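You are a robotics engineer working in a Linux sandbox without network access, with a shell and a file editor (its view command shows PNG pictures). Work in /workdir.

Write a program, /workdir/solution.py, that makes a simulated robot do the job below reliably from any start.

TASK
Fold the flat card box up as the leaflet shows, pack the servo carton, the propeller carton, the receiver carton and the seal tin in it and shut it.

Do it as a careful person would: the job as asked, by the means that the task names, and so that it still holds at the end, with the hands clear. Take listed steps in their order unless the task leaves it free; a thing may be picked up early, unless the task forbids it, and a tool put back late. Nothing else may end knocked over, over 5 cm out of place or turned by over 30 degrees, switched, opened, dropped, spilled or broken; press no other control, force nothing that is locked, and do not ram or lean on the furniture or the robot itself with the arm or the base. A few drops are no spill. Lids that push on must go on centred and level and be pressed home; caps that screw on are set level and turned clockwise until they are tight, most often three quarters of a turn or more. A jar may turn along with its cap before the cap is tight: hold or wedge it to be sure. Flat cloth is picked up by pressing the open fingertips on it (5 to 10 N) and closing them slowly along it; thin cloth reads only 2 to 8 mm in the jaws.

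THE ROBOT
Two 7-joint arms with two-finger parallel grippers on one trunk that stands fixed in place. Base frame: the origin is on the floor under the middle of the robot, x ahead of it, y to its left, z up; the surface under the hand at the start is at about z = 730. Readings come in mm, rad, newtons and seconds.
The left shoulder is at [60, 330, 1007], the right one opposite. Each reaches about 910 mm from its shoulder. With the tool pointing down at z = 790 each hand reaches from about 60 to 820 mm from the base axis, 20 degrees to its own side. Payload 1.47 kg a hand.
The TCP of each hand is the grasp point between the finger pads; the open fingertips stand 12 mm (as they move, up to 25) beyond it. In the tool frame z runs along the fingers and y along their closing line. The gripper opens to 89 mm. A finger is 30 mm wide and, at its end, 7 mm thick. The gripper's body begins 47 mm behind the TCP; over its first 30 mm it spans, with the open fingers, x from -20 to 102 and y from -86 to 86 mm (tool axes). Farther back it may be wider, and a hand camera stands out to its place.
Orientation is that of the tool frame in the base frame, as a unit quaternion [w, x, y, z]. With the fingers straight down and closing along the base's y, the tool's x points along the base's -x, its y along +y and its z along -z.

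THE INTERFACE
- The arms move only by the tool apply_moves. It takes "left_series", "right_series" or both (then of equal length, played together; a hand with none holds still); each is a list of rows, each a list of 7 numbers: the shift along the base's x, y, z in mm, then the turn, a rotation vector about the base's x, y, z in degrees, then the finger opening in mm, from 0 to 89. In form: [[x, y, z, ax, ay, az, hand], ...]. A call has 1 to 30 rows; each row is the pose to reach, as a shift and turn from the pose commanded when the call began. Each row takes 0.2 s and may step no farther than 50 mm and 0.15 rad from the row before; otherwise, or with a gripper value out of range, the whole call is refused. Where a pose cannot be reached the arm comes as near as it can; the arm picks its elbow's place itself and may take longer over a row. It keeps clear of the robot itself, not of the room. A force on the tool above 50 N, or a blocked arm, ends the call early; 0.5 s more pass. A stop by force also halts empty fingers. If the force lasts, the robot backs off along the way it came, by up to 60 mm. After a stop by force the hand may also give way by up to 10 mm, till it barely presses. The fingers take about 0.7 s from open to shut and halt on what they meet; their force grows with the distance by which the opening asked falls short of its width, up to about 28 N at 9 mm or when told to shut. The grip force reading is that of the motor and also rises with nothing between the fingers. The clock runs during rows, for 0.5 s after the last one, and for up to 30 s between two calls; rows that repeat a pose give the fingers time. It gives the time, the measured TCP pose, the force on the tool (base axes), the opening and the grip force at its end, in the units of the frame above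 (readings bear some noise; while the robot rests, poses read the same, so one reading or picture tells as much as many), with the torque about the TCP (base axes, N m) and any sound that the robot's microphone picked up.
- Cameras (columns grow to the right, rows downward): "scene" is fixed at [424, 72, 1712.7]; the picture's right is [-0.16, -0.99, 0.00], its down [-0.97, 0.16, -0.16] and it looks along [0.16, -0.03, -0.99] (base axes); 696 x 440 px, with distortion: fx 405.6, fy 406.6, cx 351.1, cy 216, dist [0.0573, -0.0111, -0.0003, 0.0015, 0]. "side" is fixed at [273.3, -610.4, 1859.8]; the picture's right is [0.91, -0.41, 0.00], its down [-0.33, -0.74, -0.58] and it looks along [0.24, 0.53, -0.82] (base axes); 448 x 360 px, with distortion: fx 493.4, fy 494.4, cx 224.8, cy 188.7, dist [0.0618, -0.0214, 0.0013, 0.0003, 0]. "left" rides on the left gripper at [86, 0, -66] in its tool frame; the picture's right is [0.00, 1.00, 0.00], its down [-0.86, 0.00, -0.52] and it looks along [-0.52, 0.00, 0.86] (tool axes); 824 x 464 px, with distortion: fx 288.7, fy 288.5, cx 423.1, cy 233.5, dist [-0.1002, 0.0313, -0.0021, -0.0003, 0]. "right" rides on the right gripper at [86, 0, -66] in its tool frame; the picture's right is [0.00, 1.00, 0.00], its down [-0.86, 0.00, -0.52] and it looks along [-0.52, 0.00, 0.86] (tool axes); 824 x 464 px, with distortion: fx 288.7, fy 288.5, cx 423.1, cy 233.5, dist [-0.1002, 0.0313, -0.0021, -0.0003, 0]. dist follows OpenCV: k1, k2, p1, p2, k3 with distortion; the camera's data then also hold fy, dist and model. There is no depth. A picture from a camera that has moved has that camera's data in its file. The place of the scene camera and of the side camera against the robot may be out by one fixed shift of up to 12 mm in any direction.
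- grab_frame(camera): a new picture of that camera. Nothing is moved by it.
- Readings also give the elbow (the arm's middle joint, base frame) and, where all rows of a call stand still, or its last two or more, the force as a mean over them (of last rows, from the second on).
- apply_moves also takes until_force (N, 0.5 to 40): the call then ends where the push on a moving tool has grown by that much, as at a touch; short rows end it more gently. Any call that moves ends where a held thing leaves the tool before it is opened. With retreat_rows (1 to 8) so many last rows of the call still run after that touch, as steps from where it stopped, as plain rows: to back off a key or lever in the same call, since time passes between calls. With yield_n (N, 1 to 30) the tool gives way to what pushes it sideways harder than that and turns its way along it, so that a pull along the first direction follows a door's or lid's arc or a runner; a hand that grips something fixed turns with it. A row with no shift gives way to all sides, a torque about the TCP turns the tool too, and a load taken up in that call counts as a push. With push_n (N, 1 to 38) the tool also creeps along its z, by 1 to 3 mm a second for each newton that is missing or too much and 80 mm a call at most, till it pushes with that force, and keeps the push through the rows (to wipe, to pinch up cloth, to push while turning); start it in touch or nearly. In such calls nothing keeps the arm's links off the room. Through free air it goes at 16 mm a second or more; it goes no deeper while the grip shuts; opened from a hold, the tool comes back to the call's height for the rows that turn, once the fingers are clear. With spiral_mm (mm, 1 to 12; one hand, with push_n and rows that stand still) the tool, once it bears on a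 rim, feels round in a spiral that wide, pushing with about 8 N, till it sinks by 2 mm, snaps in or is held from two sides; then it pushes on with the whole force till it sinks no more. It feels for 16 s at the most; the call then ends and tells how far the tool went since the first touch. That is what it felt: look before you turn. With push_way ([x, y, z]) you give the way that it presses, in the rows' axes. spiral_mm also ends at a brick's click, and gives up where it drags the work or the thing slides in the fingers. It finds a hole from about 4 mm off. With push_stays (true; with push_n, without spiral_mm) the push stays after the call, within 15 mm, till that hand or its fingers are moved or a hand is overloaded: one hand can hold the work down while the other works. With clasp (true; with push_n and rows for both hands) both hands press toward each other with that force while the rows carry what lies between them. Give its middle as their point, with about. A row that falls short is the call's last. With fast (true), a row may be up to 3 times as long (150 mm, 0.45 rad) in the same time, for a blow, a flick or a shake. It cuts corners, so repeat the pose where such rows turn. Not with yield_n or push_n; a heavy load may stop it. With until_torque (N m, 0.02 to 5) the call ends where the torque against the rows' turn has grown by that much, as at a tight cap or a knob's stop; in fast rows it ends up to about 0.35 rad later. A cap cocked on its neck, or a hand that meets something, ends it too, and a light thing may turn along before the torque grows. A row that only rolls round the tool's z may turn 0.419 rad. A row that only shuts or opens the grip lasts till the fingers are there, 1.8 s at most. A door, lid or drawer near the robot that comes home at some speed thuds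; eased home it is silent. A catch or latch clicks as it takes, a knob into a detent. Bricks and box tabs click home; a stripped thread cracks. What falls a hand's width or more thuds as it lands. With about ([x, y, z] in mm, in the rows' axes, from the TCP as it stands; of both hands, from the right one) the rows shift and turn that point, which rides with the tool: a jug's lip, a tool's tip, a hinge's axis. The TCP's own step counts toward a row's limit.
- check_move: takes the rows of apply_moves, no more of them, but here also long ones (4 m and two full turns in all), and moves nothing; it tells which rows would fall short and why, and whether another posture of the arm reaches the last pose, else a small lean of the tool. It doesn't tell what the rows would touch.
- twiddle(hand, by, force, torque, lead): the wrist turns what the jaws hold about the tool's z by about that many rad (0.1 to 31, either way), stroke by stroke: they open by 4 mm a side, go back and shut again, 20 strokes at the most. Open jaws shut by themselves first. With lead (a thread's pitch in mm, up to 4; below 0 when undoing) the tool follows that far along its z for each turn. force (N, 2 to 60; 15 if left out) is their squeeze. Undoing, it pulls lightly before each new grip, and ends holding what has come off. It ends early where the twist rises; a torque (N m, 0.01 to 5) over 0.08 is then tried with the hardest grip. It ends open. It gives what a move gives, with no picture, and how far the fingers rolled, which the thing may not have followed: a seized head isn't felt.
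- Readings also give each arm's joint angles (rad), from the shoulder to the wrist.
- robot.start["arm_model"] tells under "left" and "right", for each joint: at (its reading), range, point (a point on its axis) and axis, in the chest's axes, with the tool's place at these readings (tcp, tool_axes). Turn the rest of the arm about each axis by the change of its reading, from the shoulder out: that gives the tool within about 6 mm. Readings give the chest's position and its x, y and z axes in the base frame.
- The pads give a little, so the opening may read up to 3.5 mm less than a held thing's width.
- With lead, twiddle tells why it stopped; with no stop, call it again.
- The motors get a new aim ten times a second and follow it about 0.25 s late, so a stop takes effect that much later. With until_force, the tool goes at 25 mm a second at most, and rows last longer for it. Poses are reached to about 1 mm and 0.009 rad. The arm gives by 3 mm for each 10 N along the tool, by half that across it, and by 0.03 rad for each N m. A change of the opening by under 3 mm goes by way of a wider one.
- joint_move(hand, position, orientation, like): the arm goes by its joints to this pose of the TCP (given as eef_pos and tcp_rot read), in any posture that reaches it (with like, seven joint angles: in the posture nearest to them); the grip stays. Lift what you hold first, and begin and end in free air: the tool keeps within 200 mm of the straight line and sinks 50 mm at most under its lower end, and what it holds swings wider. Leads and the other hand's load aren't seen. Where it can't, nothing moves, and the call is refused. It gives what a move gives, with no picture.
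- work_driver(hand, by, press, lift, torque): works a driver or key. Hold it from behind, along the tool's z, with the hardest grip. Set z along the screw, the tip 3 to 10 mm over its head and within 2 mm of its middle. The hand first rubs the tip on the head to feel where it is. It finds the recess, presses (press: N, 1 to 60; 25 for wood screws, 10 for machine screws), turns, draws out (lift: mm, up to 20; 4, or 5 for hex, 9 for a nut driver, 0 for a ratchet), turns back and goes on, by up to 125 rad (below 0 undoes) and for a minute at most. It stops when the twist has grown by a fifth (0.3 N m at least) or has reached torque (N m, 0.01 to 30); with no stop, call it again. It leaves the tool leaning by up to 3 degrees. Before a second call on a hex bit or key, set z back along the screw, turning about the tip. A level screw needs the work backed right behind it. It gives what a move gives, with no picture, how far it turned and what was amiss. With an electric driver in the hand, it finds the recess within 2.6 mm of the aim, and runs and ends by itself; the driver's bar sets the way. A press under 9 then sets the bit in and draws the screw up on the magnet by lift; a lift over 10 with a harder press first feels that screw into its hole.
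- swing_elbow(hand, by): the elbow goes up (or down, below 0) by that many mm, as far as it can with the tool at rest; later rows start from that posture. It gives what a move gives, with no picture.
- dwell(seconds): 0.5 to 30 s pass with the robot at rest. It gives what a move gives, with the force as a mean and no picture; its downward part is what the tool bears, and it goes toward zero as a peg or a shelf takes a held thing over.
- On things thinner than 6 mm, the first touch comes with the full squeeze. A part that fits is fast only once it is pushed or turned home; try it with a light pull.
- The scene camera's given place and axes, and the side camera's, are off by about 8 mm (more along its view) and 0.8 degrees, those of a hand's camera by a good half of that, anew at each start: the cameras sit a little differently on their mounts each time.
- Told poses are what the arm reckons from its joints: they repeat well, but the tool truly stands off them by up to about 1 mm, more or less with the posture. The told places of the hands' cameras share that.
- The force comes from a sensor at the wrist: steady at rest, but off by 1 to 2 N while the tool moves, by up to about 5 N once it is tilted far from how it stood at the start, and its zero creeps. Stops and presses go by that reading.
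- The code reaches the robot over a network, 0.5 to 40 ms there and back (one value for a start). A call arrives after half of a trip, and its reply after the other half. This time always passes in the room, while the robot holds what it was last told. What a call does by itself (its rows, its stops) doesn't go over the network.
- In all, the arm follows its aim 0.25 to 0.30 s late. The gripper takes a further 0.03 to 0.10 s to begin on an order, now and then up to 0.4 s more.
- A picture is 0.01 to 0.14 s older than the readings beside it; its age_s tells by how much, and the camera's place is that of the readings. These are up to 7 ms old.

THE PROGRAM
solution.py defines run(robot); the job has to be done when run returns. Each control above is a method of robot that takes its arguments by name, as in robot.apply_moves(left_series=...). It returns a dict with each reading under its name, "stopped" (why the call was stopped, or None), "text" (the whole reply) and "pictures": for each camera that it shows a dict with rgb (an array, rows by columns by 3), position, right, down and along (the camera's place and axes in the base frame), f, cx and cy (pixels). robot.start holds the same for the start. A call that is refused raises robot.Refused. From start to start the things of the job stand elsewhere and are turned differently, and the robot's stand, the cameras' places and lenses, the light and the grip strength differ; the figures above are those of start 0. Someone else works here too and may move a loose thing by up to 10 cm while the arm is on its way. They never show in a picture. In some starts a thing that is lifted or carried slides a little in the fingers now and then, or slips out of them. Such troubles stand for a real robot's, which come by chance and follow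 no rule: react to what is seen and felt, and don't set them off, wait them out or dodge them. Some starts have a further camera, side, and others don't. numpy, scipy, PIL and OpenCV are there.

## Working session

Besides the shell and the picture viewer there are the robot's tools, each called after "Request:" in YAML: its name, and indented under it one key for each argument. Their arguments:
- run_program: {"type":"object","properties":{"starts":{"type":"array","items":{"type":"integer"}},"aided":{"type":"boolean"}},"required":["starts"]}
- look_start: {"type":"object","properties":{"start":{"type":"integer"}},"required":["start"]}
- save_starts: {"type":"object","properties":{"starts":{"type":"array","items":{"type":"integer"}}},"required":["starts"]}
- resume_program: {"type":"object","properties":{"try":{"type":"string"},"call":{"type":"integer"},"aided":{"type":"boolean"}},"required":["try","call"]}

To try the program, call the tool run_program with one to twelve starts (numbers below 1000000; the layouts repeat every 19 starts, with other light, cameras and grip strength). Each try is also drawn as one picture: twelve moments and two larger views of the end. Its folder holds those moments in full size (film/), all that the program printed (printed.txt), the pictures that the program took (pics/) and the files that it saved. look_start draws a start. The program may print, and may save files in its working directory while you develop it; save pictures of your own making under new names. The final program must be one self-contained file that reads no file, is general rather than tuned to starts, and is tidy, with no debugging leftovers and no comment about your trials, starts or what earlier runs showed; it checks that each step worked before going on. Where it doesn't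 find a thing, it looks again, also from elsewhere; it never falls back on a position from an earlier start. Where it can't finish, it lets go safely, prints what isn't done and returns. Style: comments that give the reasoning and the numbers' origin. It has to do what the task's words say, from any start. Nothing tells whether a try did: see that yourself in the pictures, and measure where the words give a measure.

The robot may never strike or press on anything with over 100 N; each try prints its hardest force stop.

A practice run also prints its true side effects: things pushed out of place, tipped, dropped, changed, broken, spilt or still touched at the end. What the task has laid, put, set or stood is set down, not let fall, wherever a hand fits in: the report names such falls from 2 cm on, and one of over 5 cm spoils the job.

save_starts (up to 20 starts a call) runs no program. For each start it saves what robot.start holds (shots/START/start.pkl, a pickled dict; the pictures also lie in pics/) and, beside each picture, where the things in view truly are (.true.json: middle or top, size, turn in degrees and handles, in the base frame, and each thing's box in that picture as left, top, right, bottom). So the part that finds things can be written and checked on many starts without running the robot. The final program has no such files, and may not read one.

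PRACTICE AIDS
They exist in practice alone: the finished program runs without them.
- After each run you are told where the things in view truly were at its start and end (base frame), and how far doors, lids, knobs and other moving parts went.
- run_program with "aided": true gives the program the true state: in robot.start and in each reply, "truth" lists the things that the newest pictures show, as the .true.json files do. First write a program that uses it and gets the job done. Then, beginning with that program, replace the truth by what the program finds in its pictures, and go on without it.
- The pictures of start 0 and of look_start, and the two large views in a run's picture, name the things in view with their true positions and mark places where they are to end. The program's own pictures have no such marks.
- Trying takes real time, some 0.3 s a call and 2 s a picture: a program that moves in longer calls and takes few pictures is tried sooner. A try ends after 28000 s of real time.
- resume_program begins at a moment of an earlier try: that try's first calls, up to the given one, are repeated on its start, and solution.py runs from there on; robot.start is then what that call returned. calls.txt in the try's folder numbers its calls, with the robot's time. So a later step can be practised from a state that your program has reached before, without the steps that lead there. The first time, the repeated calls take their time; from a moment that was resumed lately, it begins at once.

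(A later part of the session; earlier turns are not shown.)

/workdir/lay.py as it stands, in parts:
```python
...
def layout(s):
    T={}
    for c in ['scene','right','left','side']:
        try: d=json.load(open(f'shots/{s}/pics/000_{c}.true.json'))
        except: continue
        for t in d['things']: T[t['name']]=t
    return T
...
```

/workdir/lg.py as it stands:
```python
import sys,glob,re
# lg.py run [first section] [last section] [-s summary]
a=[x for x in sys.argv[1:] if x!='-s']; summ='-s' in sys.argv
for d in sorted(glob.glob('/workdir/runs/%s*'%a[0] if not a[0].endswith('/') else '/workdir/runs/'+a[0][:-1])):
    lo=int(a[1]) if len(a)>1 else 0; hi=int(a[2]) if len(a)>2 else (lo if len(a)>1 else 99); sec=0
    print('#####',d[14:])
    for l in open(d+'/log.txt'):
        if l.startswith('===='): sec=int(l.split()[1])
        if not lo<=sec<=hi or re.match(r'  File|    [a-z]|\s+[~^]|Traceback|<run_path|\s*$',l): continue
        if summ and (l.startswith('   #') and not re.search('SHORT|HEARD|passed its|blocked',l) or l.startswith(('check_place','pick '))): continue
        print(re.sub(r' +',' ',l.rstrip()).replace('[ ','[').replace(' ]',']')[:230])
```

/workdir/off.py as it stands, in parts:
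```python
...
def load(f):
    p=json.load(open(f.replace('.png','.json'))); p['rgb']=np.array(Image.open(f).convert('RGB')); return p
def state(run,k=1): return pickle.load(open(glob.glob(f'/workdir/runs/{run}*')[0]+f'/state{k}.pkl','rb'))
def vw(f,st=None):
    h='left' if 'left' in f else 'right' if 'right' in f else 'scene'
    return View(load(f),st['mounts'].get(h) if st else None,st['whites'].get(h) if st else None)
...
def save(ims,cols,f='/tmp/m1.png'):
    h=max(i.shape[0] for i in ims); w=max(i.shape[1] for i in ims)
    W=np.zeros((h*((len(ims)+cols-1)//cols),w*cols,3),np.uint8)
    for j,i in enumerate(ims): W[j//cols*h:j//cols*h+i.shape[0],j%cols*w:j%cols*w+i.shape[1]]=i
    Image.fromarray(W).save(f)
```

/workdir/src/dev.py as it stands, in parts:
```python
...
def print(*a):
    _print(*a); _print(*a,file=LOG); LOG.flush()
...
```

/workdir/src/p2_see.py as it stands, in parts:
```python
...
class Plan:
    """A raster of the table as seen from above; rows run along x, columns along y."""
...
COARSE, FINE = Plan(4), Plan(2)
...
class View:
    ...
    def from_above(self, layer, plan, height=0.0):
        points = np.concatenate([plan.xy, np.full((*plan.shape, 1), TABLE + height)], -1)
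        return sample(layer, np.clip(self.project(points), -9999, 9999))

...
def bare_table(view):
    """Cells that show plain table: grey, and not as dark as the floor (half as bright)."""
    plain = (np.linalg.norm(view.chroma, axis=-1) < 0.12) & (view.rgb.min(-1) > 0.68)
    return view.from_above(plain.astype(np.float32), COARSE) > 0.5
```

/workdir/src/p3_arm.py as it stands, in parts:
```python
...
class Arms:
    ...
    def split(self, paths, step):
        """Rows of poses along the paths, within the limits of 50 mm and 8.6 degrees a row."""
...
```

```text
truly, at the start (base frame, mm): flat card box middle [343.0, 236.0, 731.0], turned -90.0 degrees; servo carton middle [265.0, 47.0, 740.0], turned -35.0 degrees; flat card box inside top [345.0, 236.0, 733.0], turned -90.0 degrees; propeller carton middle [432.0, -2.0, 739.0], turned 174.0 degrees; receiver carton middle [538.0, 17.0, 739.0], turned 46.0 degrees; seal tin middle [624.0, 4.0, 739.0], turned -127.0 degrees; club t-shirt middle [516.0, -334.0, 732.0], its own corners (two of the hem, then the upper outer ends) [[271.0, -189.0, 732.0], [300.0, -521.0, 732.0], [653.0, -576.0, 733.0], [609.0, -73.0, 733.0]], the middle of its top edge [718.0, -317.0, 732.0], 100% lying open; flat card box back wall middle [444.0, 237.0, 731.0], turned to -0.0 degrees (shut 90.0, open 0.0); flat card box left side middle [343.0, 345.0, 731.0], turned to 0.0 degrees (shut 90.0, open 0.0); flat card box left back ear middle [443.0, 345.0, 731.0], turned to 0.0 degrees (shut 90.0, open 0.0); flat card box front wall middle [242.0, 236.0, 731.0], turned to -0.0 degrees (shut 90.0, open 0.0); flat card box right side middle [343.0, 128.0, 731.0], turned to 0.0 degrees (shut 90.0, open 0.0); flat card box right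 back ear middle [444.0, 129.0, 731.0], turned to 0.0 degrees (shut 90.0, open 0.0); flat card box left front ear middle [240.0, 344.0, 731.0], turned to -0.0 degrees (shut 90.0, open 0.0); flat card box lid middle [539.0, 237.0, 731.0], turned to -0.0 degrees (shut 90.0, open 0.0); flat card box wall top middle [215.0, 236.0, 731.0], turned to -0.0 degrees (shut 90.0, open 0.0)
truly, at the end (base frame, mm): flat card box middle [425.0, 109.0, 731.0], turned -90.0 degrees; servo carton middle [398.0, 143.0, 743.0], turned 180.0 degrees; flat card box inside top [427.0, 109.0, 733.0], turned -90.0 degrees; propeller carton middle [456.0, 145.0, 742.0], turned 90.0 degrees; receiver carton middle [398.0, 77.0, 742.0], turned 0.0 degrees; seal tin middle [456.0, 75.0, 742.0], turned -157.0 degrees; flat card box right lid wing middle [429.0, 30.0, 761.0], turned to 90.7 degrees (shut 90.0, open 0.0); flat card box left lid wing middle [429.0, 188.0, 761.0], turned to 92.4 degrees (shut 90.0, open 0.0); flat card box right side middle [425.0, 25.0, 756.0], turned to 90.0 degrees (shut 90.0, open 0.0); flat card box left side middle [425.0, 193.0, 756.0], turned to 89.5 degrees (shut 90.0, open 0.0); flat card box right back ear middle [498.0, 52.0, 755.0], turned to 89.4 degrees (shut 90.0, open 0.0); flat card box lid middle [432.0, 109.0, 779.0], turned to 92.8 degrees (shut 90.0, open 0.0); flat card box left back ear middle [498.0, 166.0, 756.0], turned to 89.4 degrees (shut 90.0, open 0.0); flat card box right front ear middle [352.0, 54.0, 756.0], turned to 89.6 degrees (shut 90.0, open 0.0); flat card box left front ear middle [351.0, 164.0, 756.0], turned to 89.6 degrees (shut 90.0, open 0.0); flat card box wall top middle [351.0, 109.0, 780.0], turned to 80.9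 degrees (shut 90.0, open 0.0)
truly, parts that move: flat card box back wall turns from 90 (shut) to 0 (open) degrees: -0 at the start, -0.2 to 90.5 on the way, 87.4 at the end; flat card box left side turns from 90 (shut) to 0 (open) degrees: 0 at the start, 0 to 146.9 on the way, 89.5 at the end; flat card box left back ear turns from 90 (shut) to 0 (open) degrees: 0 at the start, -28.7 to 151.7 on the way, 89.4 at the end; flat card box front wall turns from 90 (shut) to 0 (open) degrees: -0 at the start, -0 to 90.5 on the way, 89.5 at the end; flat card box right side turns from 90 (shut) to 0 (open) degrees: 0 at the start, 0 to 147.8 on the way, 90 at the end; flat card box right back ear turns from 90 (shut) to 0 (open) degrees: 0 at the start, -33.2 to 151.1 on the way, 89.4 at the end; flat card box left front ear turns from 90 (shut) to 0 (open) degrees: -0 at the start, -28.7 to 149.5 on the way, 89.6 at the end; flat card box lid turns from 90 (shut) to 0 (open) degrees: -0 at the start, -0.6 to 92.8 on the way, 92.8 at the end
ALL DONE
end calls 397 t=928 real 1000 (425,109,0) t0 LS=90 RS=90 FW=90 BW=87 LBE=89 LFE=90 RFE=90 RBE=89 WT=81 IW=98 LID=93 FL=87 LW=92 RW=91

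start 32: the program ran to its end; ended at 915 s after 393 calls; force stops 0; side effects: none; picture: runs/039_start32/film.png
truly, at the start (base frame, mm): flat card box middle [354.0, 197.0, 731.0], turned -96.0 degrees; servo carton middle [310.0, -108.0, 740.0], turned -161.0 degrees; flat card box inside top [356.0, 197.0, 733.0], turned -96.0 degrees; propeller carton middle [560.0, -27.0, 739.0], turned 33.0 degrees; receiver carton middle [434.0, -79.0, 739.0], turned -29.0 degrees; seal tin middle [649.0, 51.0, 739.0], turned -96.0 degrees; flat card box right back ear middle [442.0, 79.0, 731.0], turned to 0.0 degrees (shut 90.0, open 0.0); flat card box right lid wing middle [542.0, 78.0, 731.0], turned to 0.0 degrees (shut 90.0, open 0.0); flat card box right side middle [342.0, 89.0, 731.0], turned to 0.0 degrees (shut 90.0, open 0.0); flat card box back wall middle [454.0, 186.0, 731.0], turned to -0.0 degrees (shut 90.0, open 0.0); flat card box left side middle [366.0, 304.0, 731.0], turned to 0.0 degrees (shut 90.0, open 0.0); flat card box left back ear middle [466.0, 293.0, 731.0], turned to 0.0 degrees (shut 90.0, open 0.0); flat card box lid middle [549.0, 175.0, 731.0], turned to -0.0 degrees (shut 90.0, open 0.0); flat card box front wall middle [254.0, 208.0, 731.0], turned to -0.0 degrees (shut 90.0, open 0.0); flat card box right front ear middle [241.0, 101.0, 731.0], turned to -0.0 degrees (shut 90.0, open 0.0); flat card box left front ear middle [264.0, 316.0, 731.0], turned to -0.0 degrees (shut 90.0, open 0.0)
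truly, at the end (base frame, mm): flat card box middle [425.0, 109.0, 731.0], turned -90.0 degrees; servo carton middle [398.0, 141.0, 743.0], turned 179.0 degrees; flat card box inside top [427.0, 109.0, 733.0], turned -90.0 degrees; propeller carton middle [456.0, 143.0, 742.0], turned 0.0 degrees; receiver carton middle [397.0, 77.0, 742.0], turned 0.0 degrees; seal tin middle [456.0, 74.0, 742.0], turned -155.0 degrees; flat card box right lid wing middle [429.0, 30.0, 760.0], turned to 90.7 degrees (shut 90.0, open 0.0); flat card box left lid wing middle [430.0, 188.0, 760.0], turned to 92.7 degrees (shut 90.0, open 0.0); flat card box left side middle [426.0, 193.0, 756.0], turned to 89.6 degrees (shut 90.0, open 0.0); flat card box right side middle [425.0, 25.0, 756.0], turned to 90.8 degrees (shut 90.0, open 0.0); flat card box left back ear middle [499.0, 166.0, 756.0], turned to 89.4 degrees (shut 90.0, open 0.0); flat card box right back ear middle [498.0, 52.0, 755.0], turned to 89.5 degrees (shut 90.0, open 0.0); flat card box lid middle [432.0, 109.0, 779.0], turned to 93.2 degrees (shut 90.0, open 0.0); flat card box left front ear middle [352.0, 164.0, 756.0], turned to 89.6 degrees (shut 90.0, open 0.0); flat card box right front ear middle [351.0, 55.0, 755.0], turned to 89.6 degrees (shut 90.0, open 0.0); flat card box wall top middle [352.0, 109.0, 780.0], turned to 81.5 degrees (shut 90.0, open 0.0)
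truly, parts that move: flat card box right back ear turns from 90 (shut) to 0 (open) degrees: 0 at the start, -34.6 to 153.9 on the way, 89.5 at the end; flat card box right lid wing turns from 90 (shut) to 0 (open) degrees: 0 at the start, 0 to 154.5 on the way, 90.7 at the end; flat card box right side turns from 90 (shut) to 0 (open) degrees: 0 at the start, 0 to 148.1 on the way, 90.8 at the end; flat card box back wall turns from 90 (shut) to 0 (open) degrees: -0 at the start, -0.2 to 90.5 on the way, 87.4 at the end; flat card box left side turns from 90 (shut) to 0 (open) degrees: 0 at the start, 0 to 146.7 on the way, 89.6 at the end; flat card box left back ear turns from 90 (shut) to 0 (open) degrees: 0 at the start, -27.9 to 150.6 on the way, 89.4 at the end; flat card box lid turns from 90 (shut) to 0 (open) degrees: -0 at the start, -0.7 to 93.2 on the way, 93.2 at the end; flat card box front wall turns from 90 (shut) to 0 (open) degrees: -0 at the start, -0 to 90.5 on the way, 89.5 at the end
ALL DONE
end calls 393 t=915 real 1002 (425,109,0) t0 LS=90 RS=91 FW=90 BW=87 LBE=89 LFE=90 RFE=90 RBE=90 WT=82 IW=98 LID=93 FL=86 LW=93 RW=91

start 34: the program ran to its end; ended at 990 s after 440 calls; force stops 0; side effects: none; picture: runs/039_start34/film.png
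truly, at the start (base frame, mm): flat card box middle [497.0, 269.0, 731.0], turned -107.0 degrees; servo carton middle [311.0, 117.0, 740.0], turned -35.0 degrees; flat card box inside top [499.0, 269.0, 733.0], turned -107.0 degrees; propeller carton middle [398.0, -25.0, 739.0], turned 169.0 degrees; receiver carton middle [695.0, -2.0, 739.0], turned -119.0 degrees; seal tin middle [490.0, 35.0, 739.0], turned 170.0 degrees; flat card box front wall middle [400.0, 298.0, 731.0], turned to -0.0 degrees (shut 90.0, open 0.0); flat card box wall top middle [374.0, 306.0, 731.0], turned to -0.0 degrees (shut 90.0, open 0.0); flat card box inner wall middle [348.0, 313.0, 731.0], turned to -0.0 degrees (shut 90.0, open 0.0); flat card box left front ear middle [429.0, 402.0, 731.0], turned to -0.0 degrees (shut 90.0, open 0.0); flat card box left side middle [528.0, 373.0, 731.0], turned to 0.0 degrees (shut 90.0, open 0.0); flat card box right front ear middle [368.0, 195.0, 731.0], turned to -0.0 degrees (shut 90.0, open 0.0); flat card box right side middle [466.0, 166.0, 731.0], turned to 0.0 degrees (shut 90.0, open 0.0); blue test plug middle [487.0, 467.0, 736.0], turned 90.0 degrees; flat card box back wall middle [593.0, 240.0, 731.0], turned to -0.0 degrees (shut 90.0, open 0.0); blue test lead middle [392.0, 491.0, 733.0]
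truly, at the end (base frame, mm): flat card box middle [424.0, 110.0, 731.0], turned -90.0 degrees; servo carton middle [398.0, 144.0, 743.0], turned -179.0 degrees; flat card box inside top [426.0, 110.0, 733.0], turned -90.0 degrees; propeller carton middle [458.0, 147.0, 742.0], turned 91.0 degrees; receiver carton middle [398.0, 79.0, 742.0], turned 180.0 degrees; seal tin middle [457.0, 78.0, 742.0], turned 125.0 degrees; flat card box right lid wing middle [429.0, 30.0, 760.0], turned to 87.7 degrees (shut 90.0, open 0.0); flat card box left lid wing middle [428.0, 189.0, 760.0], turned to 92.9 degrees (shut 90.0, open 0.0); flat card box right side middle [425.0, 26.0, 756.0], turned to 89.3 degrees (shut 90.0, open 0.0); flat card box left side middle [424.0, 194.0, 756.0], turned to 89.7 degrees (shut 90.0, open 0.0); flat card box right back ear middle [498.0, 53.0, 756.0], turned to 89.7 degrees (shut 90.0, open 0.0); flat card box left back ear middle [498.0, 168.0, 756.0], turned to 89.4 degrees (shut 90.0, open 0.0); flat card box lid middle [431.0, 110.0, 779.0], turned to 93.1 degrees (shut 90.0, open 0.0); flat card box right front ear middle [351.0, 55.0, 756.0], turned to 89.6 degrees (shut 90.0, open 0.0); flat card box left front ear middle [351.0, 165.0, 756.0], turned to 89.6 degrees (shut 90.0, open 0.0); flat card box wall top middle [351.0, 110.0, 780.0], turned to 80.8 degrees (shut 90.0, open 0.0)
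truly, parts that move: flat card box front wall turns from 90 (shut) to 0 (open) degrees: -0 at the start, -0 to 90.5 on the way, 89.5 at the end; flat card box wall top turns from 90 (shut) to 0 (open) degrees: -0 at the start, -0 to 97.7 on the way, 80.8 at the end; flat card box inner wall turns from 90 (shut) to 0 (open) degrees: -0 at the start, -0 to 110 on the way, 98.3 at the end; flat card box left front ear turns from 90 (shut) to 0 (open) degrees: -0 at the start, -31.2 to 149.6 on the way, 89.6 at the end; flat card box left side turns from 90 (shut) to 0 (open) degrees: 0 at the start, 0 to 147.4 on the way, 89.7 at the end; flat card box right front ear turns from 90 (shut) to 0 (open) degrees: -0 at the start, -24.3 to 150.7 on the way, 89.6 at the end; flat card box right side turns from 90 (shut) to 0 (open) degrees: 0 at the start, 0 to 144.8 on the way, 89.3 at the end; flat card box back wall turns from 90 (shut) to 0 (open) degrees: -0 at the start, -0.1 to 90.5 on the way, 87.4 at the end
Trying again: an arm fell short: row 2 (row 2: the arm would meet the other arm; short by 4.0 mm and 0.017 rad)
ALL DONE
end calls 440 t=990 real 1067 (424,110,0) t0 LS=90 RS=89 FW=90 BW=87 LBE=89 LFE=90 RFE=90 RBE=90 WT=81 IW=98 LID=93 FL=86 LW=93 RW=88

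start 36: the program ran to its end; ended at 458 s after 209 calls; force stops 0; side effects: none; picture: runs/039_start36/film.png
truly, at the start (base frame, mm): flat card box middle [565.0, 140.0, 731.0], turned -77.0 degrees; servo carton middle [359.0, 63.0, 740.0], turned 95.0 degrees; flat card box inside top [567.0, 141.0, 733.0], turned -77.0 degrees; propeller carton middle [797.0, -45.0, 739.0], turned -135.0 degrees; receiver carton middle [432.0, -139.0, 739.0], turned -169.0 degrees; seal tin middle [634.0, -46.0, 739.0], turned 33.0 degrees; flat card box left front ear middle [441.0, 223.0, 731.0], turned to -0.0 degrees (shut 90.0, open 0.0); flat card box left side middle [541.0, 246.0, 731.0], turned to 0.0 degrees (shut 90.0, open 0.0); flat card box front wall middle [467.0, 118.0, 731.0], turned to -0.0 degrees (shut 90.0, open 0.0); flat card box wall top middle [440.0, 112.0, 731.0], turned to -0.0 degrees (shut 90.0, open 0.0); flat card box inner wall middle [414.0, 106.0, 731.0], turned to 0.0 degrees (shut 90.0, open 0.0); flat card box left back ear middle [639.0, 267.0, 731.0], turned to 0.0 degrees (shut 90.0, open 0.0); flat card box back wall middle [663.0, 162.0, 731.0], turned to -0.0 degrees (shut 90.0, open 0.0); flat card box right front ear middle [489.0, 12.0, 731.0], turned to -0.0 degrees (shut 90.0, open 0.0); blue test plug middle [537.0, 417.0, 736.0], turned 90.0 degrees; flat card box right side middle [589.0, 35.0, 731.0], turned to 0.0 degrees (shut 90.0, open 0.0)
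truly, at the end (base frame, mm): flat card box middle [465.0, 140.0, 731.0], turned -90.0 degrees; servo carton middle [362.0, -52.0, 740.0], turned 0.0 degrees; flat card box inside top [467.0, 140.0, 733.0], turned -90.0 degrees; propeller carton middle [797.0, -45.0, 739.0], turned -135.0 degrees; receiver carton middle [432.0, -139.0, 739.0], turned -169.0 degrees; seal tin middle [620.0, -111.0, 739.0], turned 4.0 degrees; flat card box left side middle [465.0, 228.0, 755.0], turned to 80.2 degrees (shut 90.0, open 0.0); flat card box right side middle [465.0, 51.0, 755.0], turned to 78.8 degrees (shut 90.0, open 0.0); flat card box left front ear middle [390.0, 198.0, 760.0], turned to 87.6 degrees (shut 90.0, open 0.0); flat card box right back ear middle [539.0, 78.0, 760.0], turned to 89.1 degrees (shut 90.0, open 0.0); flat card box right front ear middle [390.0, 79.0, 761.0], turned to 86.7 degrees (shut 90.0, open 0.0); flat card box left back ear middle [539.0, 201.0, 760.0], turned to 88.0 degrees (shut 90.0, open 0.0); blue test plug middle [537.0, 417.0, 736.0], turned 90.0 degrees; blue test lead middle [442.0, 441.0, 733.0]; flat card box front wall middle [364.0, 139.0, 732.0], turned to 0.1 degrees (shut 90.0, open 0.0); flat card box back wall middle [566.0, 140.0, 732.0], turned to 0.0 degrees (shut 90.0, open 0.0)
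truly, parts that move: flat card box left front ear turns from 90 (shut) to 0 (open) degrees: -0 at the start, -30.2 to 150 on the way, 87.6 at the end; flat card box left side turns from 90 (shut) to 0 (open) degrees: 0 at the start, 0 to 147.2 on the way, 80.2 at the end; flat card box front wall turns from 90 (shut) to 0 (open) degrees: -0 at the start, -0 to 0.1 on the way, 0.1 at the end; flat card box wall top turns from 90 (shut) to 0 (open) degrees: -0 at the start, -0 to -0 on the way, -0 at the end; flat card box inner wall turns from 90 (shut) to 0 (open) degrees: 0 at the start, 0 to 0 on the way, -0 at the end; flat card box left back ear turns from 90 (shut) to 0 (open) degrees: 0 at the start, -30.1 to 150.3 on the way, 88 at the end; flat card box back wall turns from 90 (shut) to 0 (open) degrees: -0 at the start, -0.1 to 0.2 on the way, 0 at the end; flat card box right front ear turns from 90 (shut) to 0 (open) degrees: -0 at the start, -27.4 to 148.7 on the way, 86.7 at the end
Trying again: the table was not felt
Trying again: the table was not felt
Trying again: the table was not felt
Trying again: the table was not felt
Stopped in folding the front wall : the front wall is not locked
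end calls 209 t=458 real 497 (465,140,0) t0 LS=80 RS=79 LBE=88 LFE=88 RFE=87 RBE=89
```

```bash
cd /workdir; grep -H "^edge" runs/039*/log.txt | sed -E 's/array//g; s/runs.039_//; s/.log.txt//' | cut -c1-125; python3 lg.py 039_start20 5 | grep -v -E "pin:|withdraw|look:" | tail -14| cut -c1-170;  python3 lg.py 039_start23 5 | grep -E "fold_back"| cut -c1-170; python3 lg.py 039_start25 4 | grep -E "curl|raise|roll|seat|check" | head -32 | cut -c1-150
```

```text
start19:edge 320.0 {'tray': ([515., 117.,   0.]), 'lid': ([385., 117.,   0.]), 'shut': ([430., 110.,   0.])} {'left': ([-2.2,
start20:edge 216.0 {'tray': ([455. , 186.1,   0. ]), 'lid': ([370. , 186.1,   0. ]), 'shut': ([425., 110.,   0.])} {'left': (
start21:edge 216.0 {'tray': ([455. ,  51.5,   0. ]), 'lid': ([370. ,  51.5,   0. ]), 'shut': ([425. ,  51.5,   0. ])} {'left'
start22:edge 212.0 {'tray': ([455. ,  28.4,   0. ]), 'lid': ([370. ,  28.4,   0. ]), 'shut': ([425. ,  28.4,   0. ])} {'left'
start23:edge 212.0 {'tray': ([455. , 175.9,   0. ]), 'lid': ([370. , 175.9,   0. ]), 'shut': ([425., 110.,   0.])} {'left': (
start24:edge 216.0 {'tray': ([455. , 155.6,   0. ]), 'lid': ([370. , 155.6,   0. ]), 'shut': ([425., 110.,   0.])} {'left': (
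start25:edge 216.0 {'tray': ([455. , 163.1,   0. ]), 'lid': ([370. , 163.1,   0. ]), 'shut': ([425., 110.,   0.])} {'left': (
start28:edge 216.0 {'tray': ([455. ,  57.6,   0. ]), 'lid': ([370. ,  57.6,   0. ]), 'shut': ([425. ,  57.6,   0. ])} {'left'
start30:edge 216.0 {'tray': ([455. , 221.1,   0. ]), 'lid': ([370. , 221.1,   0. ]), 'shut': ([425., 110.,   0.])} {'left': (
start32:edge 220.0 {'tray': ([455., 196.,   0.]), 'lid': ([370., 196.,   0.]), 'shut': ([425., 110.,   0.])} {'left': ([-1.7,
start34:edge 212.0 {'tray': ([455. , 221.1,   0. ]), 'lid': ([370. , 221.1,   0. ]), 'shut': ([425., 110.,   0.])} {'left': (
start36:edge 216.0 {'tray': ([455. , 140.6,   0. ]), 'lid': ([370. , 140.6,   0. ]), 'shut': ([425., 110.,   0.])} {'left': (
 #195 448s move_box:947 L[-3.5 84.4 86.9] w28 F[0. 0.2 0.2]
look #199 q1.00 [368.5 187.1 0.] err [-2.5 1.1 0.] FW=88 WT=90 IW=90 LS=90 LFE=90 LBE=90 RS=91 RFE=90 RBE=93
 truth (371,186,0) t0 LS=90 RS=90 FW=90 LBE=91 LFE=90 RFE=90 RBE=91 WT=82 IW=97
check_place #201 q1.00 [369.3 186.7 0.1] err [-1.7 0.7 0.1]
check_place #205 q1.00 [369.9 186.4 0.1] err [-1.1 0.4 0.1]
 #206 465s fold_back:1204 R[-99.3 -44.8 33.2] w0 F[0.7 0.3 -0.4]
 #207 467s fold_back:1204 R[-85. -44.4 32.6] w0 F[-6.1 -1.9 1.3] || (374,186,0)
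 #208 472s fold_back:1204 R[34.2 -44.2 151.8] w0 F[-1.4 0.7 2.3] || t63 LBE=90
 #209 475s fold_back:1204 R[108.6 -44.4 154.8] w0 F[-0.3 1.8 4.5] || t91
 #210 496s fold_back:1204
 #211 499s fold_back:1204 R[-56.2 -45.5 131.5] w0 F[1.1 0.5 -0.4] || t42 BW=42
 #212 500s release:915 R[-56. -45.4 131.4] w0 F[0.9 0.2 -0.5]
look #218 q0.99 [371. 187.8 -0.1] err [-3.5 1.8 -0.1] TR=42 FW=89 WT=89 IW=90 LS=90 LFE=90 LBE=89 RS=90 RFE=90 RBE=92
 truth (374,186,0) t42 LS=90 RS=90 FW=90 BW=42 LBE=90 LFE=90 RFE=90 RBE=90 WT=82 IW=97
 #201 451s fold_back:1204 R[-99.3 -45.1 33.3] w0 F[0.1 0.6 0.4]
 #202 454s fold_back:1204 R[-84.9 -45.1 32.8] w0 F[-5.4 -1. 1.4] || (376,175,0)
 #203 458s fold_back:1204 R[34.8 -44.5 152.2] w0 F[-1.5 0.5 3.5] || t64 LBE=88
 #204 461s fold_back:1204 R[109.3 -44.5 155.6] w0 F[-0.7 -0.1 5.8] || t91 LBE=90 LID=1
 #205 482s fold_back:1204
 #206 485s fold_back:1204 R[-56.2 -44.9 131.7] w0 F[0.3 0.6 0.1] || t40 BW=40 LBE=88
check_place #137 q1.00 [460.8 163.4 0.6] err [-1.2 -1.6 -0.4]
check_place #141 q0.91 [461. 163. 0.7] err [-1. -1. -0.3]
 #145 344s curl_front:1094 R[-193.2 14.8 -1.7] w45 F[-3.8 -0.8 1.1] || (464,164,1)
 #146 345s curl_front:1098 R[-192.6 15.3 -1.6] w45 F[-5.1 -1. 1.8]
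 #147 347s curl_front:1099 R[-188.5 15. 23.9] w46 F[-5.1 0.6 0.4] || (465,164,1) FW=8 WT=6 IW=6
 #148 349s curl_front:1100 R[-188.1 16.2 17.6] w45 F[-3.6 -0.6 1.5]
 #149 350s curl_front:1101 R[-188. 13.5 17.6] w45 F[-8.9 -1. 2.2] || (466,164,1) FW=7 WT=7 IW=7
 #150 355s curl_front:1103 R[-139. 12.3 73.] w45 F[-2.4 -0.2 3.] || (467,163,1) FW=34 WT=35 IW=14
 #151 358s curl_front:1103 R[-102.1 11.5 77.2] w45 F[-1.6 -0.1 3.2] || FW=69 WT=29 IW=7
 #152 361s curl_front:1104 R[-214.8 13.2 81.8] w45 F[0.8 -0.3 0.9] || FW=32 WT=16 IW=1
 #153 362s raise_front:1113 R[-214.6 13.6 100.3] w45 F[0.8 -0.6 0.8]
 #154 366s raise_front:1113 R[-220.4 0.1 109.7] w45 F[0.1 0. 0.1]
check_place #155 q0.84 [464.3 160.9 0.3] err [-2.7 -2.1 -0.7]
 #156 368s raise_front:1123 R[-220.7 0.9 30.1] w45 F[0.2 0.1 0.5]
 #157 374s raise_front:1124 R[-103.8 0.3 77.2] w45 F[-1.7 0.4 1.4] || FW=76 WT=25 IW=5
 #158 376s raise_front:1124 R[-62.6 0.2 62.5] w46 F[-1.9 1. 3.8] || FW=92 LFE=102 RFE=102 WT=42 IW=11
 #159 380s roll_front:1138 R[-61.7 -0.4 17.6] w30 F[-1.1 -1.3 4.6] || LS=88 RS=88 FW=90 LFE=91 RFE=91 WT=71 IW=77
 #160 382s roll_front:1139 R[-65. -0.3 16.4] w25 F[2.7 0.6 1.4] || FW=88 LFE=89 RFE=89 WT=70 IW=86 STOP stopped in row 4 (right hand): the held thing 
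 #161 383s roll_front:1139 R[-69.2 -0.6 14.2] w22 F[3.4 -0.1 1.4] || FW=89 LFE=90 RFE=90 IW=95
 #162 385s roll_front:1143 R[-71.6 -1. 13.3] w10 F[9.5 2.1 0.3] || FW=90 IW=110
 #163 386s roll_front:1146 R[-71.7 -1.1 13.3] w9 F[4.4 -0.2 1.6] || (466,163,1) WT=69 IW=111
 #164 388s roll_front:1147 R[-71. -1.4 13.2] w15 F[3. 0.5 0.2] || WT=66 IW=108
 #165 389s roll_front:1148 R[-71. -1. 14.] w25 F[2.2 0.1 1.1] || FW=89 WT=64 IW=101
 #166 391s seat_tabs:1156 R[-74.9 4.9 62.7] w25 F[0.6 -0.2 0.9] || FW=50 LFE=87 RFE=86 WT=39 IW=62
 #167 392s seat_tabs:1159 R[-77.1 4.3 62.] w12 F[-3.6 -3.6 6.5] || FW=44 WT=41 IW=61
 #168 395s seat_tabs:1160 R[-78.9 4.4 50.5] w12 F[-5.9 -4.1 8.] || (467,163,1) FW=33 WT=57 IW=64
 #169 396s seat_tabs:1159 R[-76.8 4.4 61.5] w9 F[-2.8 -2.2 5.1] || FW=41 WT=47 IW=59
 #170 399s seat_tabs:1160 R[-77.4 4.6 49.3] w8 F[-4.9 -4.6 9.3] || RS=89 FW=32 LFE=88 WT=55 IW=71
 #171 401s seat_tabs:1159 R[-74.3 4.4 61.6] w0 F[1. -0.3 1.4] || LS=89 RS=88 FW=37 LFE=87 WT=44 IW=72
 #172 404s seat_tabs:1160 R[-73.3 4.9 51.] w0 F[-2.1 -5.5 14.6] || LS=90 RS=91 FW=32 LFE=90 RFE=89 WT=47 IW=82
 #173 405s seat_tabs:1163 R[-74.2 4.5 62.7] w0 F[0.8 -0.5 1.] || LS=89 RS=88 FW=37 LFE=87 RFE=86 WT=43 IW=70
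check_place #183 q0.92 [463.3 161.6 0.7] err [-2.7 -1.4 -0.3]
```

```bash
cd /workdir && python3 lg.py 039_start20 7 | grep -v -E "pin:|withdraw|look:|^pick " | cut -c1-170 | head -40;  python3 lg.py 039_start23 6 7 | grep -E "\|\| .*\(4|\(3[0-9][0-9],|find_items |pick:" | tail -42 | head -30 | cut -c1-170
```

```text
##### 039_start20
==== 7 packing call 313 t=757 real 807
 #314 759s pack:1250 L[-0.1 239.9 199.9] w89 F[-0.3 0.4 0.3]
 #315 764s find_items:715 R[126. -217.5 244.9] w87 F[1.1 0.1 0.]
 #316 765s find_items:715 R[137.8 -224.3 248.8] w87 F[1.2 0.3 0.]
 #318 769s find_items:715 R[37.8 -280.8 249.6] w87 F[1. 0. 0.1]
find_items #319 rece [452.8 -104.1 -81.2] e[-2.2 -0.1] prop [676.1 -48.8 -91.9] e[-0.9 0.2] seal [566.7 -74.2 -79.4] e[-1.3 0.8] serv [504.8 -12.6 0.6] e[-0.2 0.4]
 #320 774s pick:795 R[183.9 -264. 54.7] w68 F[1.2 0.1 0.]
 #322 776s pick:811 R[185.4 -264.9 10.6] w68 F[1. 0.1 0.]
 #323 778s pick:812 R[185.8 -264.3 6.6] w44 F[0.7 -0.5 1.9]
 #324 780s carry:819 R[30.8 -174.7 34.3] w44 F[1.1 -0. -0.2]
check_place #325 q0.96 [374.8 185.7 1.3] err [-2.2 1.7 -0.7]
 #326 782s carry:819 R[31.5 -34.9 67.] w44 F[1.2 -0.1 -0.3]
 #327 784s carry:819 R[30.8 -34.6 15.5] w44 F[1.2 -0.1 -0.3]
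 #328 786s put:826 R[31.6 -34.7 9.7] w44 F[1.3 -0.2 0.4]
 #329 787s put:827 R[31.5 -34.7 10.8] w52 F[1.2 -0.1 0.1]
 #330 789s put:828 R[31.6 -34.6 80.5] w52 F[1. 0.2 -0.1]
 #331 790s pick:795 R[31. -35.1 99.8] w52 F[1.1 0.1 0.1]
 #332 793s pick:795 R[295.5 -241. 55.] w69 F[1.3 -0. 0.4] || (475,108,-13) t7 BW=28 LID=-3 FL=70 RW=82
 #334 795s pick:811 R[296.3 -242. 11.] w69 F[1.3 -0. 0.] || (474,108,-13) t22 BW=27 RBE=84
 #335 801s pick:812 R[296.4 -242. 8.4] w50 F[1.9 0.2 2.7] || (453,56,-1) t24 LID=-2 RW=90
 #336 804s carry:819 R[31.9 -175.2 34.2] w50 F[1.6 0.4 -0.4] || (184,109,1) t23 BW=28 LID=-4 RW=82
check_place #337 q0.05 [374.8 185.7 1.3] err [191.3 77. 0.3]
Trying again: the box has moved
look #349 q0.01 [374.8 185.7 1.3] err [191.3 75. 0.3] FW=88 WT=89 IW=90 BW=39 FL=72 LS=91 LFE=90 LBE=89 LW=93 RS=91 RFE=90 RBE=92 RW=88
 truth (184,111,1) t6 LS=90 RS=90 FW=90 BW=31 LBE=89 LFE=90 RFE=90 RBE=84 WT=82 IW=97 LID=-3 FL=70 LW=93 RW=82
Stopped in packing : the box is not to be seen in any shape that it should have
During handling of the above exception, another exception occurred:
end calls 349 t=820 real 877 (184,111,1) t6 LS=90 RS=90 FW=90 BW=31 LBE=89 LFE=90 RFE=90 RBE=84 WT=82 IW=97 LID=-3 FL=70 LW=93 RW=82
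 #374 861s pick:811 R[-64.3 -221.5 8.3] w56 F[0.2 0.2 0.3]
 #375 862s pick:812 R[-64.3 -221.6 5.6] w34 F[0.1 0.4 0.3]
 #383 874s pick:795 R[-27.6 -32.5 100.1] w42 F[0.2 0.2 0.1]
 #384 878s pick:795 R[50.6 -233.1 54.3] w62 F[0.2 0.4 0.]
 #386 880s pick:811 R[51.4 -231.7 9.1] w62 F[0.1 0.1 0.]
 #387 882s pick:812 R[51.4 -231.8 5.9] w40 F[0. 0.2 0.3]
 #395 897s pick:795 R[-28.4 31.8 99.5] w47 F[-0.1 0.4 0.4]
 #396 900s pick:795 R[215. -87. 55.] w67 F[-0. 0.1 0.6] || BW=26 LID=-3 FL=71 RW=81
find_items #402 serv [427.4 156.8 -201.1] e[0.4 0.8] rece [404.4 97. -21.1] e[-1.6 1.] prop [484.7 139.4 -19.4] e[-0.3 0.4] seal [611.8 -41.3 -88.3] e[-2.2 0.7]
 #403 913s pick:795 R[215.3 -86.6 91.5] w67 F[-0.1 0.2 0.2]
 #404 914s pick:795 R[215.4 -86.8 54.4] w67 F[0.2 0.4 0.5] || BW=26
find_items #410 serv [427.4 156.8 -201.1] e[0.4 -0.2] rece [404.4 97. -21.1] e[-1.6 1.] prop [484.7 139.4 -19.4] e[-0.3 0.4] seal [611.8 -41.3 -88.4] e[-2.2 0.7]
 #411 927s pick:795 R[214.8 -86.5 90.7] w66 F[-0.2 0.5 0.2]
 #412 928s pick:795 R[215.3 -86.3 54.6] w67 F[-0.1 0.4 0.5] || BW=26
find_items #418 serv [427.4 156.8 -201.1] e[0.4 -0.2] rece [404.4 97. -21.1] e[-1.6 1.] prop [484.7 139.4 -19.4] e[-0.3 0.4] seal [611.3 -41.3 -90.9] e[-2.7 0.7]
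 #419 940s pick:795 R[215. -86. 92.1] w67 F[0.1 0.6 0.3]
 #420 942s pick:795 R[214.6 -86.7 54.6] w67 F[-0.1 0.4 0.4] || BW=26
find_items #426 serv [427.4 156.8 -201.1] e[0.4 -0.2] rece [404.4 97. -21.1] e[-1.6 1.] prop [484.7 139.4 -19.4] e[-0.3 0.4] seal [611.2 -41. -80.4] e[-2.8 1.]
find_items #439 serv [426.2 158.6 -21.8] e[-0.8 1.6] rece [404.4 96.7 -20.9] e[-1.6 0.7] prop [484.8 140. -20.3] e[-0.2 1.] seal [611.4 -41. -88.7] e[-2.6 1.]
 #440 979s pick:795 R[215. -85.7 55.5] w67 F[0. 0.4 0.4] || BW=26
find_items #446 serv [426.2 158.6 -21.8] e[-0.8 1.6] rece [404.4 96.7 -20.9] e[-1.6 -0.3] prop [484.8 140. -20.3] e[-0.2 1.] seal [611.6 -40.8 -80.8] e[-2.4 1.2]
 #447 993s pick:795 R[215.7 -85. 91.1] w67 F[-0.1 0.6 0.3]
 #448 994s pick:795 R[215.7 -85.4 54.7] w67 F[0.3 0.4 0.4] || BW=25
find_items #454 serv [426.2 158.6 -21.8] e[-0.8 1.6] rece [404.4 96.7 -20.9] e[-0.6 -0.3] prop [484.8 140. -20.3] e[-0.2 1.] seal [611.3 -41.3 -80.6] e[-2.7 0.7]
 #455 1009s pick:795 R[215.5 -86.5 90.7] w66 F[-0.2 0.5 0.3]
 #456 1010s pick:795 R[215.1 -86.3 54.5] w66 F[-0.1 0.3 0.6] || BW=25
find_items #462 serv [426.2 158.6 -21.8] e[-0.8 1.6] rece [404.4 96.7 -20.9] e[-0.6 -0.3] prop [484.8 140. -20.3] e[-0.2 1.] seal [611.5 -40.8 -91.5] e[-2.5 1.2]
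 #463 1024s pick:795 R[215.3 -85.2 91.7] w67 F[-0.1 0.6 0.3]
 #464 1025s pick:795 R[215.7 -85.7 55.4] w67 F[-0. 0.1 0.5] || (442,116,-21) BW=25
find_items #470 serv [426.2 158.6 -21.8] e[-0.8 1.6] rece [404.4 96.7 -20.9] e[-0.6 -0.3] prop [484.8 140. -20.3] e[-0.2 1.] seal [611.6 -40.7 -80.2] e[-2.4 1.3]
```

```bash
cd /workdir && ls runs/039_start36/pics | head -12; cat > /tmp/a.py <<'EOF'
exec(open('/workdir/off.py').read())
ims=[]
for r in ('039_start36','039_start34','039_start19'):
    st=state(r); fs=sorted(glob.glob(f'/workdir/runs/{r}/pics/*_right.png')); f=[x for x in fs if int(x.split('/')[-1][:3])>0][3]; print(f)
    v=vw(f,st); ims.append(cv2.resize(load(f)['rgb'][::-1,::-1],None,fx=.6,fy=.6))
    a=np.clip(v.from_above(v.rgb,COARSE)*180,0,255).astype(np.uint8); b=a.copy(); b[bare_table(v)]=(0,200,0)
    ims.append(np.hstack([a[::-1,::-1],b[::-1,::-1]]))
save(ims,2)
EOF
python3 /tmp/a.py
```

```text
000_left.json
000_left.png
000_right.json
000_right.png
000_scene.json
000_scene.png
000_side.json
000_side.png
006_left.json
006_left.png
007_right.json
007_right.png
/workdir/runs/039_start36/pics/020_right.png
/workdir/runs/039_start34/pics/020_right.png
/workdir/runs/039_start19/pics/020_right.png
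```

View /tmp/m1.png

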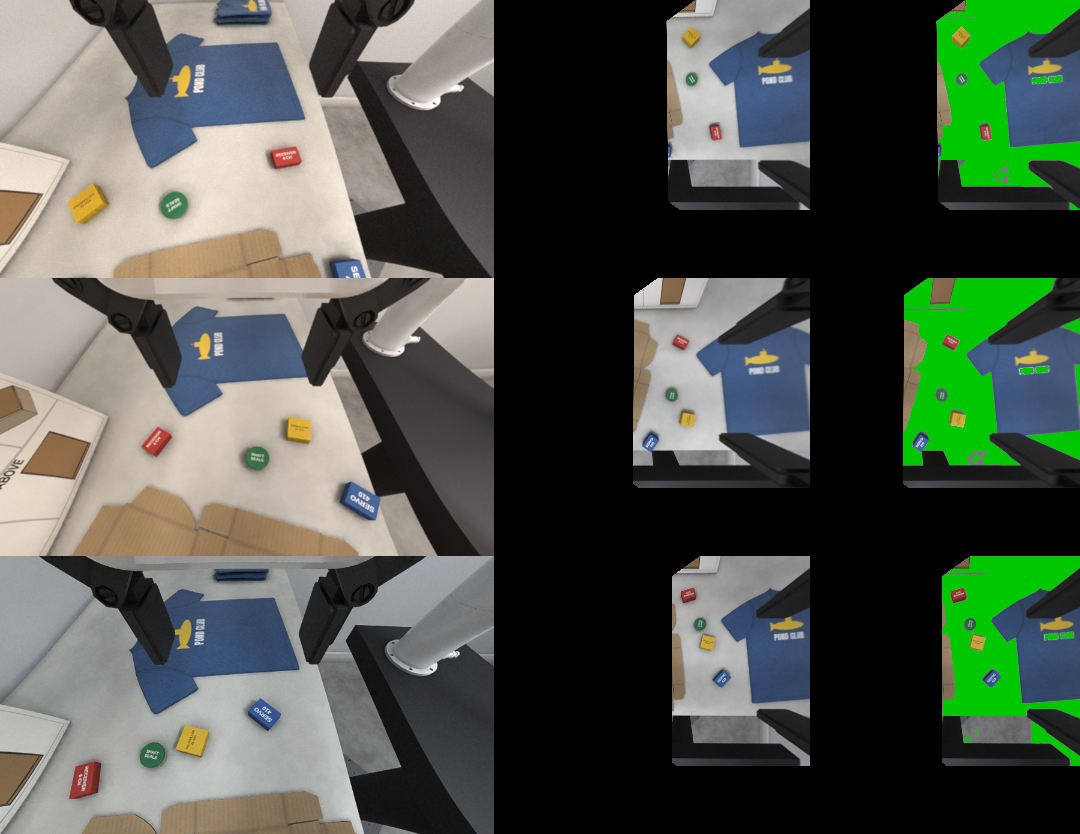

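```bash
cd /workdir && cat > /tmp/a.py <<'EOF'
exec(open('/workdir/off.py').read())
import os
C={}
for s in range(19):
    from lay import layout
    T=layout(s)
    xs=[t['centre'][0] for n,t in T.items() if 'test plug' in n]
    d=json.load(open(f'shots/{s}/pics/000_scene.true.json'))
    xs=[t['centre'][0] for t in d['things'] if 'plug' in t['name']] or xs
    C[s]=int(round(xs[0]-222)) if xs else None
print(C)
def table_edge(views):
    plan=Plan(2,(150,420),(-400,450))
    score=0
    for view in views:
        light=view.from_above(view.rgb.min(-1),plan)
        grey=view.from_above((np.linalg.norm(view.chroma,axis=-1)<0.2).astype(np.float32),plan)>0.5
        near,far,beyond=light[:-12],light[4:-8],light[12:]
        step=(far>0.7)&(near>0.02)&(near<0.9*far)&(np.abs(beyond-far)<0.05)&grey[:-12]&grey[4:-8]
        score=score+step.sum(1)*2
    return plan.xy[2:-10,0,0],score
for r in sorted(glob.glob('runs/039*')+glob.glob('runs/036*')+glob.glob('runs/035*')):
    r=r[5:]; st=pickle.load(open(f'runs/{r}/state1.pkl','rb')); s=int(r.split('start')[1])
    fs=[f for f in sorted(glob.glob(f'runs/{r}/pics/*t.png')) if 0<int(f.split('/')[-1][:3])<=20]
    x,sc=table_edge([vw(f,st) for f in fs])
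    pk=[(int(x[i]),int(sc[i])) for i in range(len(x)) if sc[i]==sc[max(0,i-6):i+7].max() and sc[i]>0.12*sc.max()]
    print(r,C[s%19],len(fs),sorted(pk,key=lambda p:-p[1])[:5])
EOF
PYTHONPATH=/workdir python3 /tmp/a.py; python3 lg.py 039_start28 -s | grep -E "^look|====|Trying" | cut -c1-140 | sed -n 6,22p
```

```text
look #80 q0.91 [456.7 57.2 -0.1] err [-0.3 0.2 -0.1] LS=89 RS=88 RFE=-15 RBE=-14
==== 3 folding the ears call 80 t=187 real 226
look #103 q1.00 [457.5 57.5 -0.1] err [-0.5 -0.5 -0.1] LS=82 LFE=86 LBE=88 RS=88 RFE=-15 RBE=-14
look #126 q0.99 [459.2 57.2 -0.2] err [0.2 0.2 -0.2] LS=82 LFE=86 LBE=89 RS=81 RFE=89 RBE=86
==== 4 folding the front wall call 126 t=302 real 351
look #177 q1.00 [461.5 54.6 -0.7] err [0.5 0.6 0.3] FW=88 WT=90 IW=90 LS=91 LFE=90 LBE=90 RS=89 RFE=90 RBE=87
look #198 q1.00 [463.2 53.9 -0.7] err [0.2 -0.1 0.3] FW=49 WT=58 IW=57 LS=90 LFE=90 LBE=90 RS=88 RFE=90 RBE=87
look #226 q1.00 [465.2 52.8 -0.8] err [0.2 -0.2 0.2] FW=88 WT=90 IW=90 LS=91 LFE=90 LBE=90 RS=90 RFE=90 RBE=87
==== 5 folding the back wall call 226 t=486 real 557
look #238 q1.00 [370.2 57.4 0.1] err [0.2 0.4 0.1] FW=88 WT=90 IW=90 LS=91 LFE=90 LBE=90 RS=90 RFE=90 RBE=87
look #257 q0.98 [373.7 55.9 0.4] err [-0.8 -0.1 0.4] TR=42 FW=87 WT=90 IW=90 LS=91 LFE=90 LBE=90 RS=87 RFE=90 RBE=86
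==== 6 folding the wings and the flap call 257 t=561 real 630
look #285 q0.99 [375.6 54.8 0.7] err [0.1 -1.2 0.7] TR=42 FW=88 WT=90 IW=90 LS=91 LFE=90 LBE=89 RS=87 RFE=90 RBE=85 RW=93
look #313 q0.99 [377.7 56.3 -0.] err [-0.8 0.3 -0.] TR=41 FW=88 WT=90 IW=90 LS=91 LFE=90 LBE=88 LW=93 RS=87 RFE=90 RBE=85 RW=90
look #339 q0.99 [376.8 54.4 0.7] err [-0.7 -1.6 0.7] TR=39 FW=89 WT=90 IW=90 FL=68 LS=90 LFE=90 LBE=88 LW=93 RS=87 RFE=90 RBE=84 RW=89
look #352 q0.98 [379.6 54.2 1.3] err [0.6 0.2 0.3] FW=87 WT=89 IW=90 BW=39 FL=70 LS=91 LFE=90 LBE=90 LW=92 RS=89 RFE=90 RBE=87 RW=88
==== 7 packing call 352 t=808 real 895Traceback (most recent call last):
  File "/tmp/a.py", line 1, in <module>
    exec(open('/workdir/off.py').read())
    ~~~~^^^^^^^^^^^^^^^^^^^^^^^^^^^^^^^^
  File "<string>", line 3, in <module>
  File "<string>", line 17, in <module>
ModuleNotFoundError: No module named 'cv2'
```

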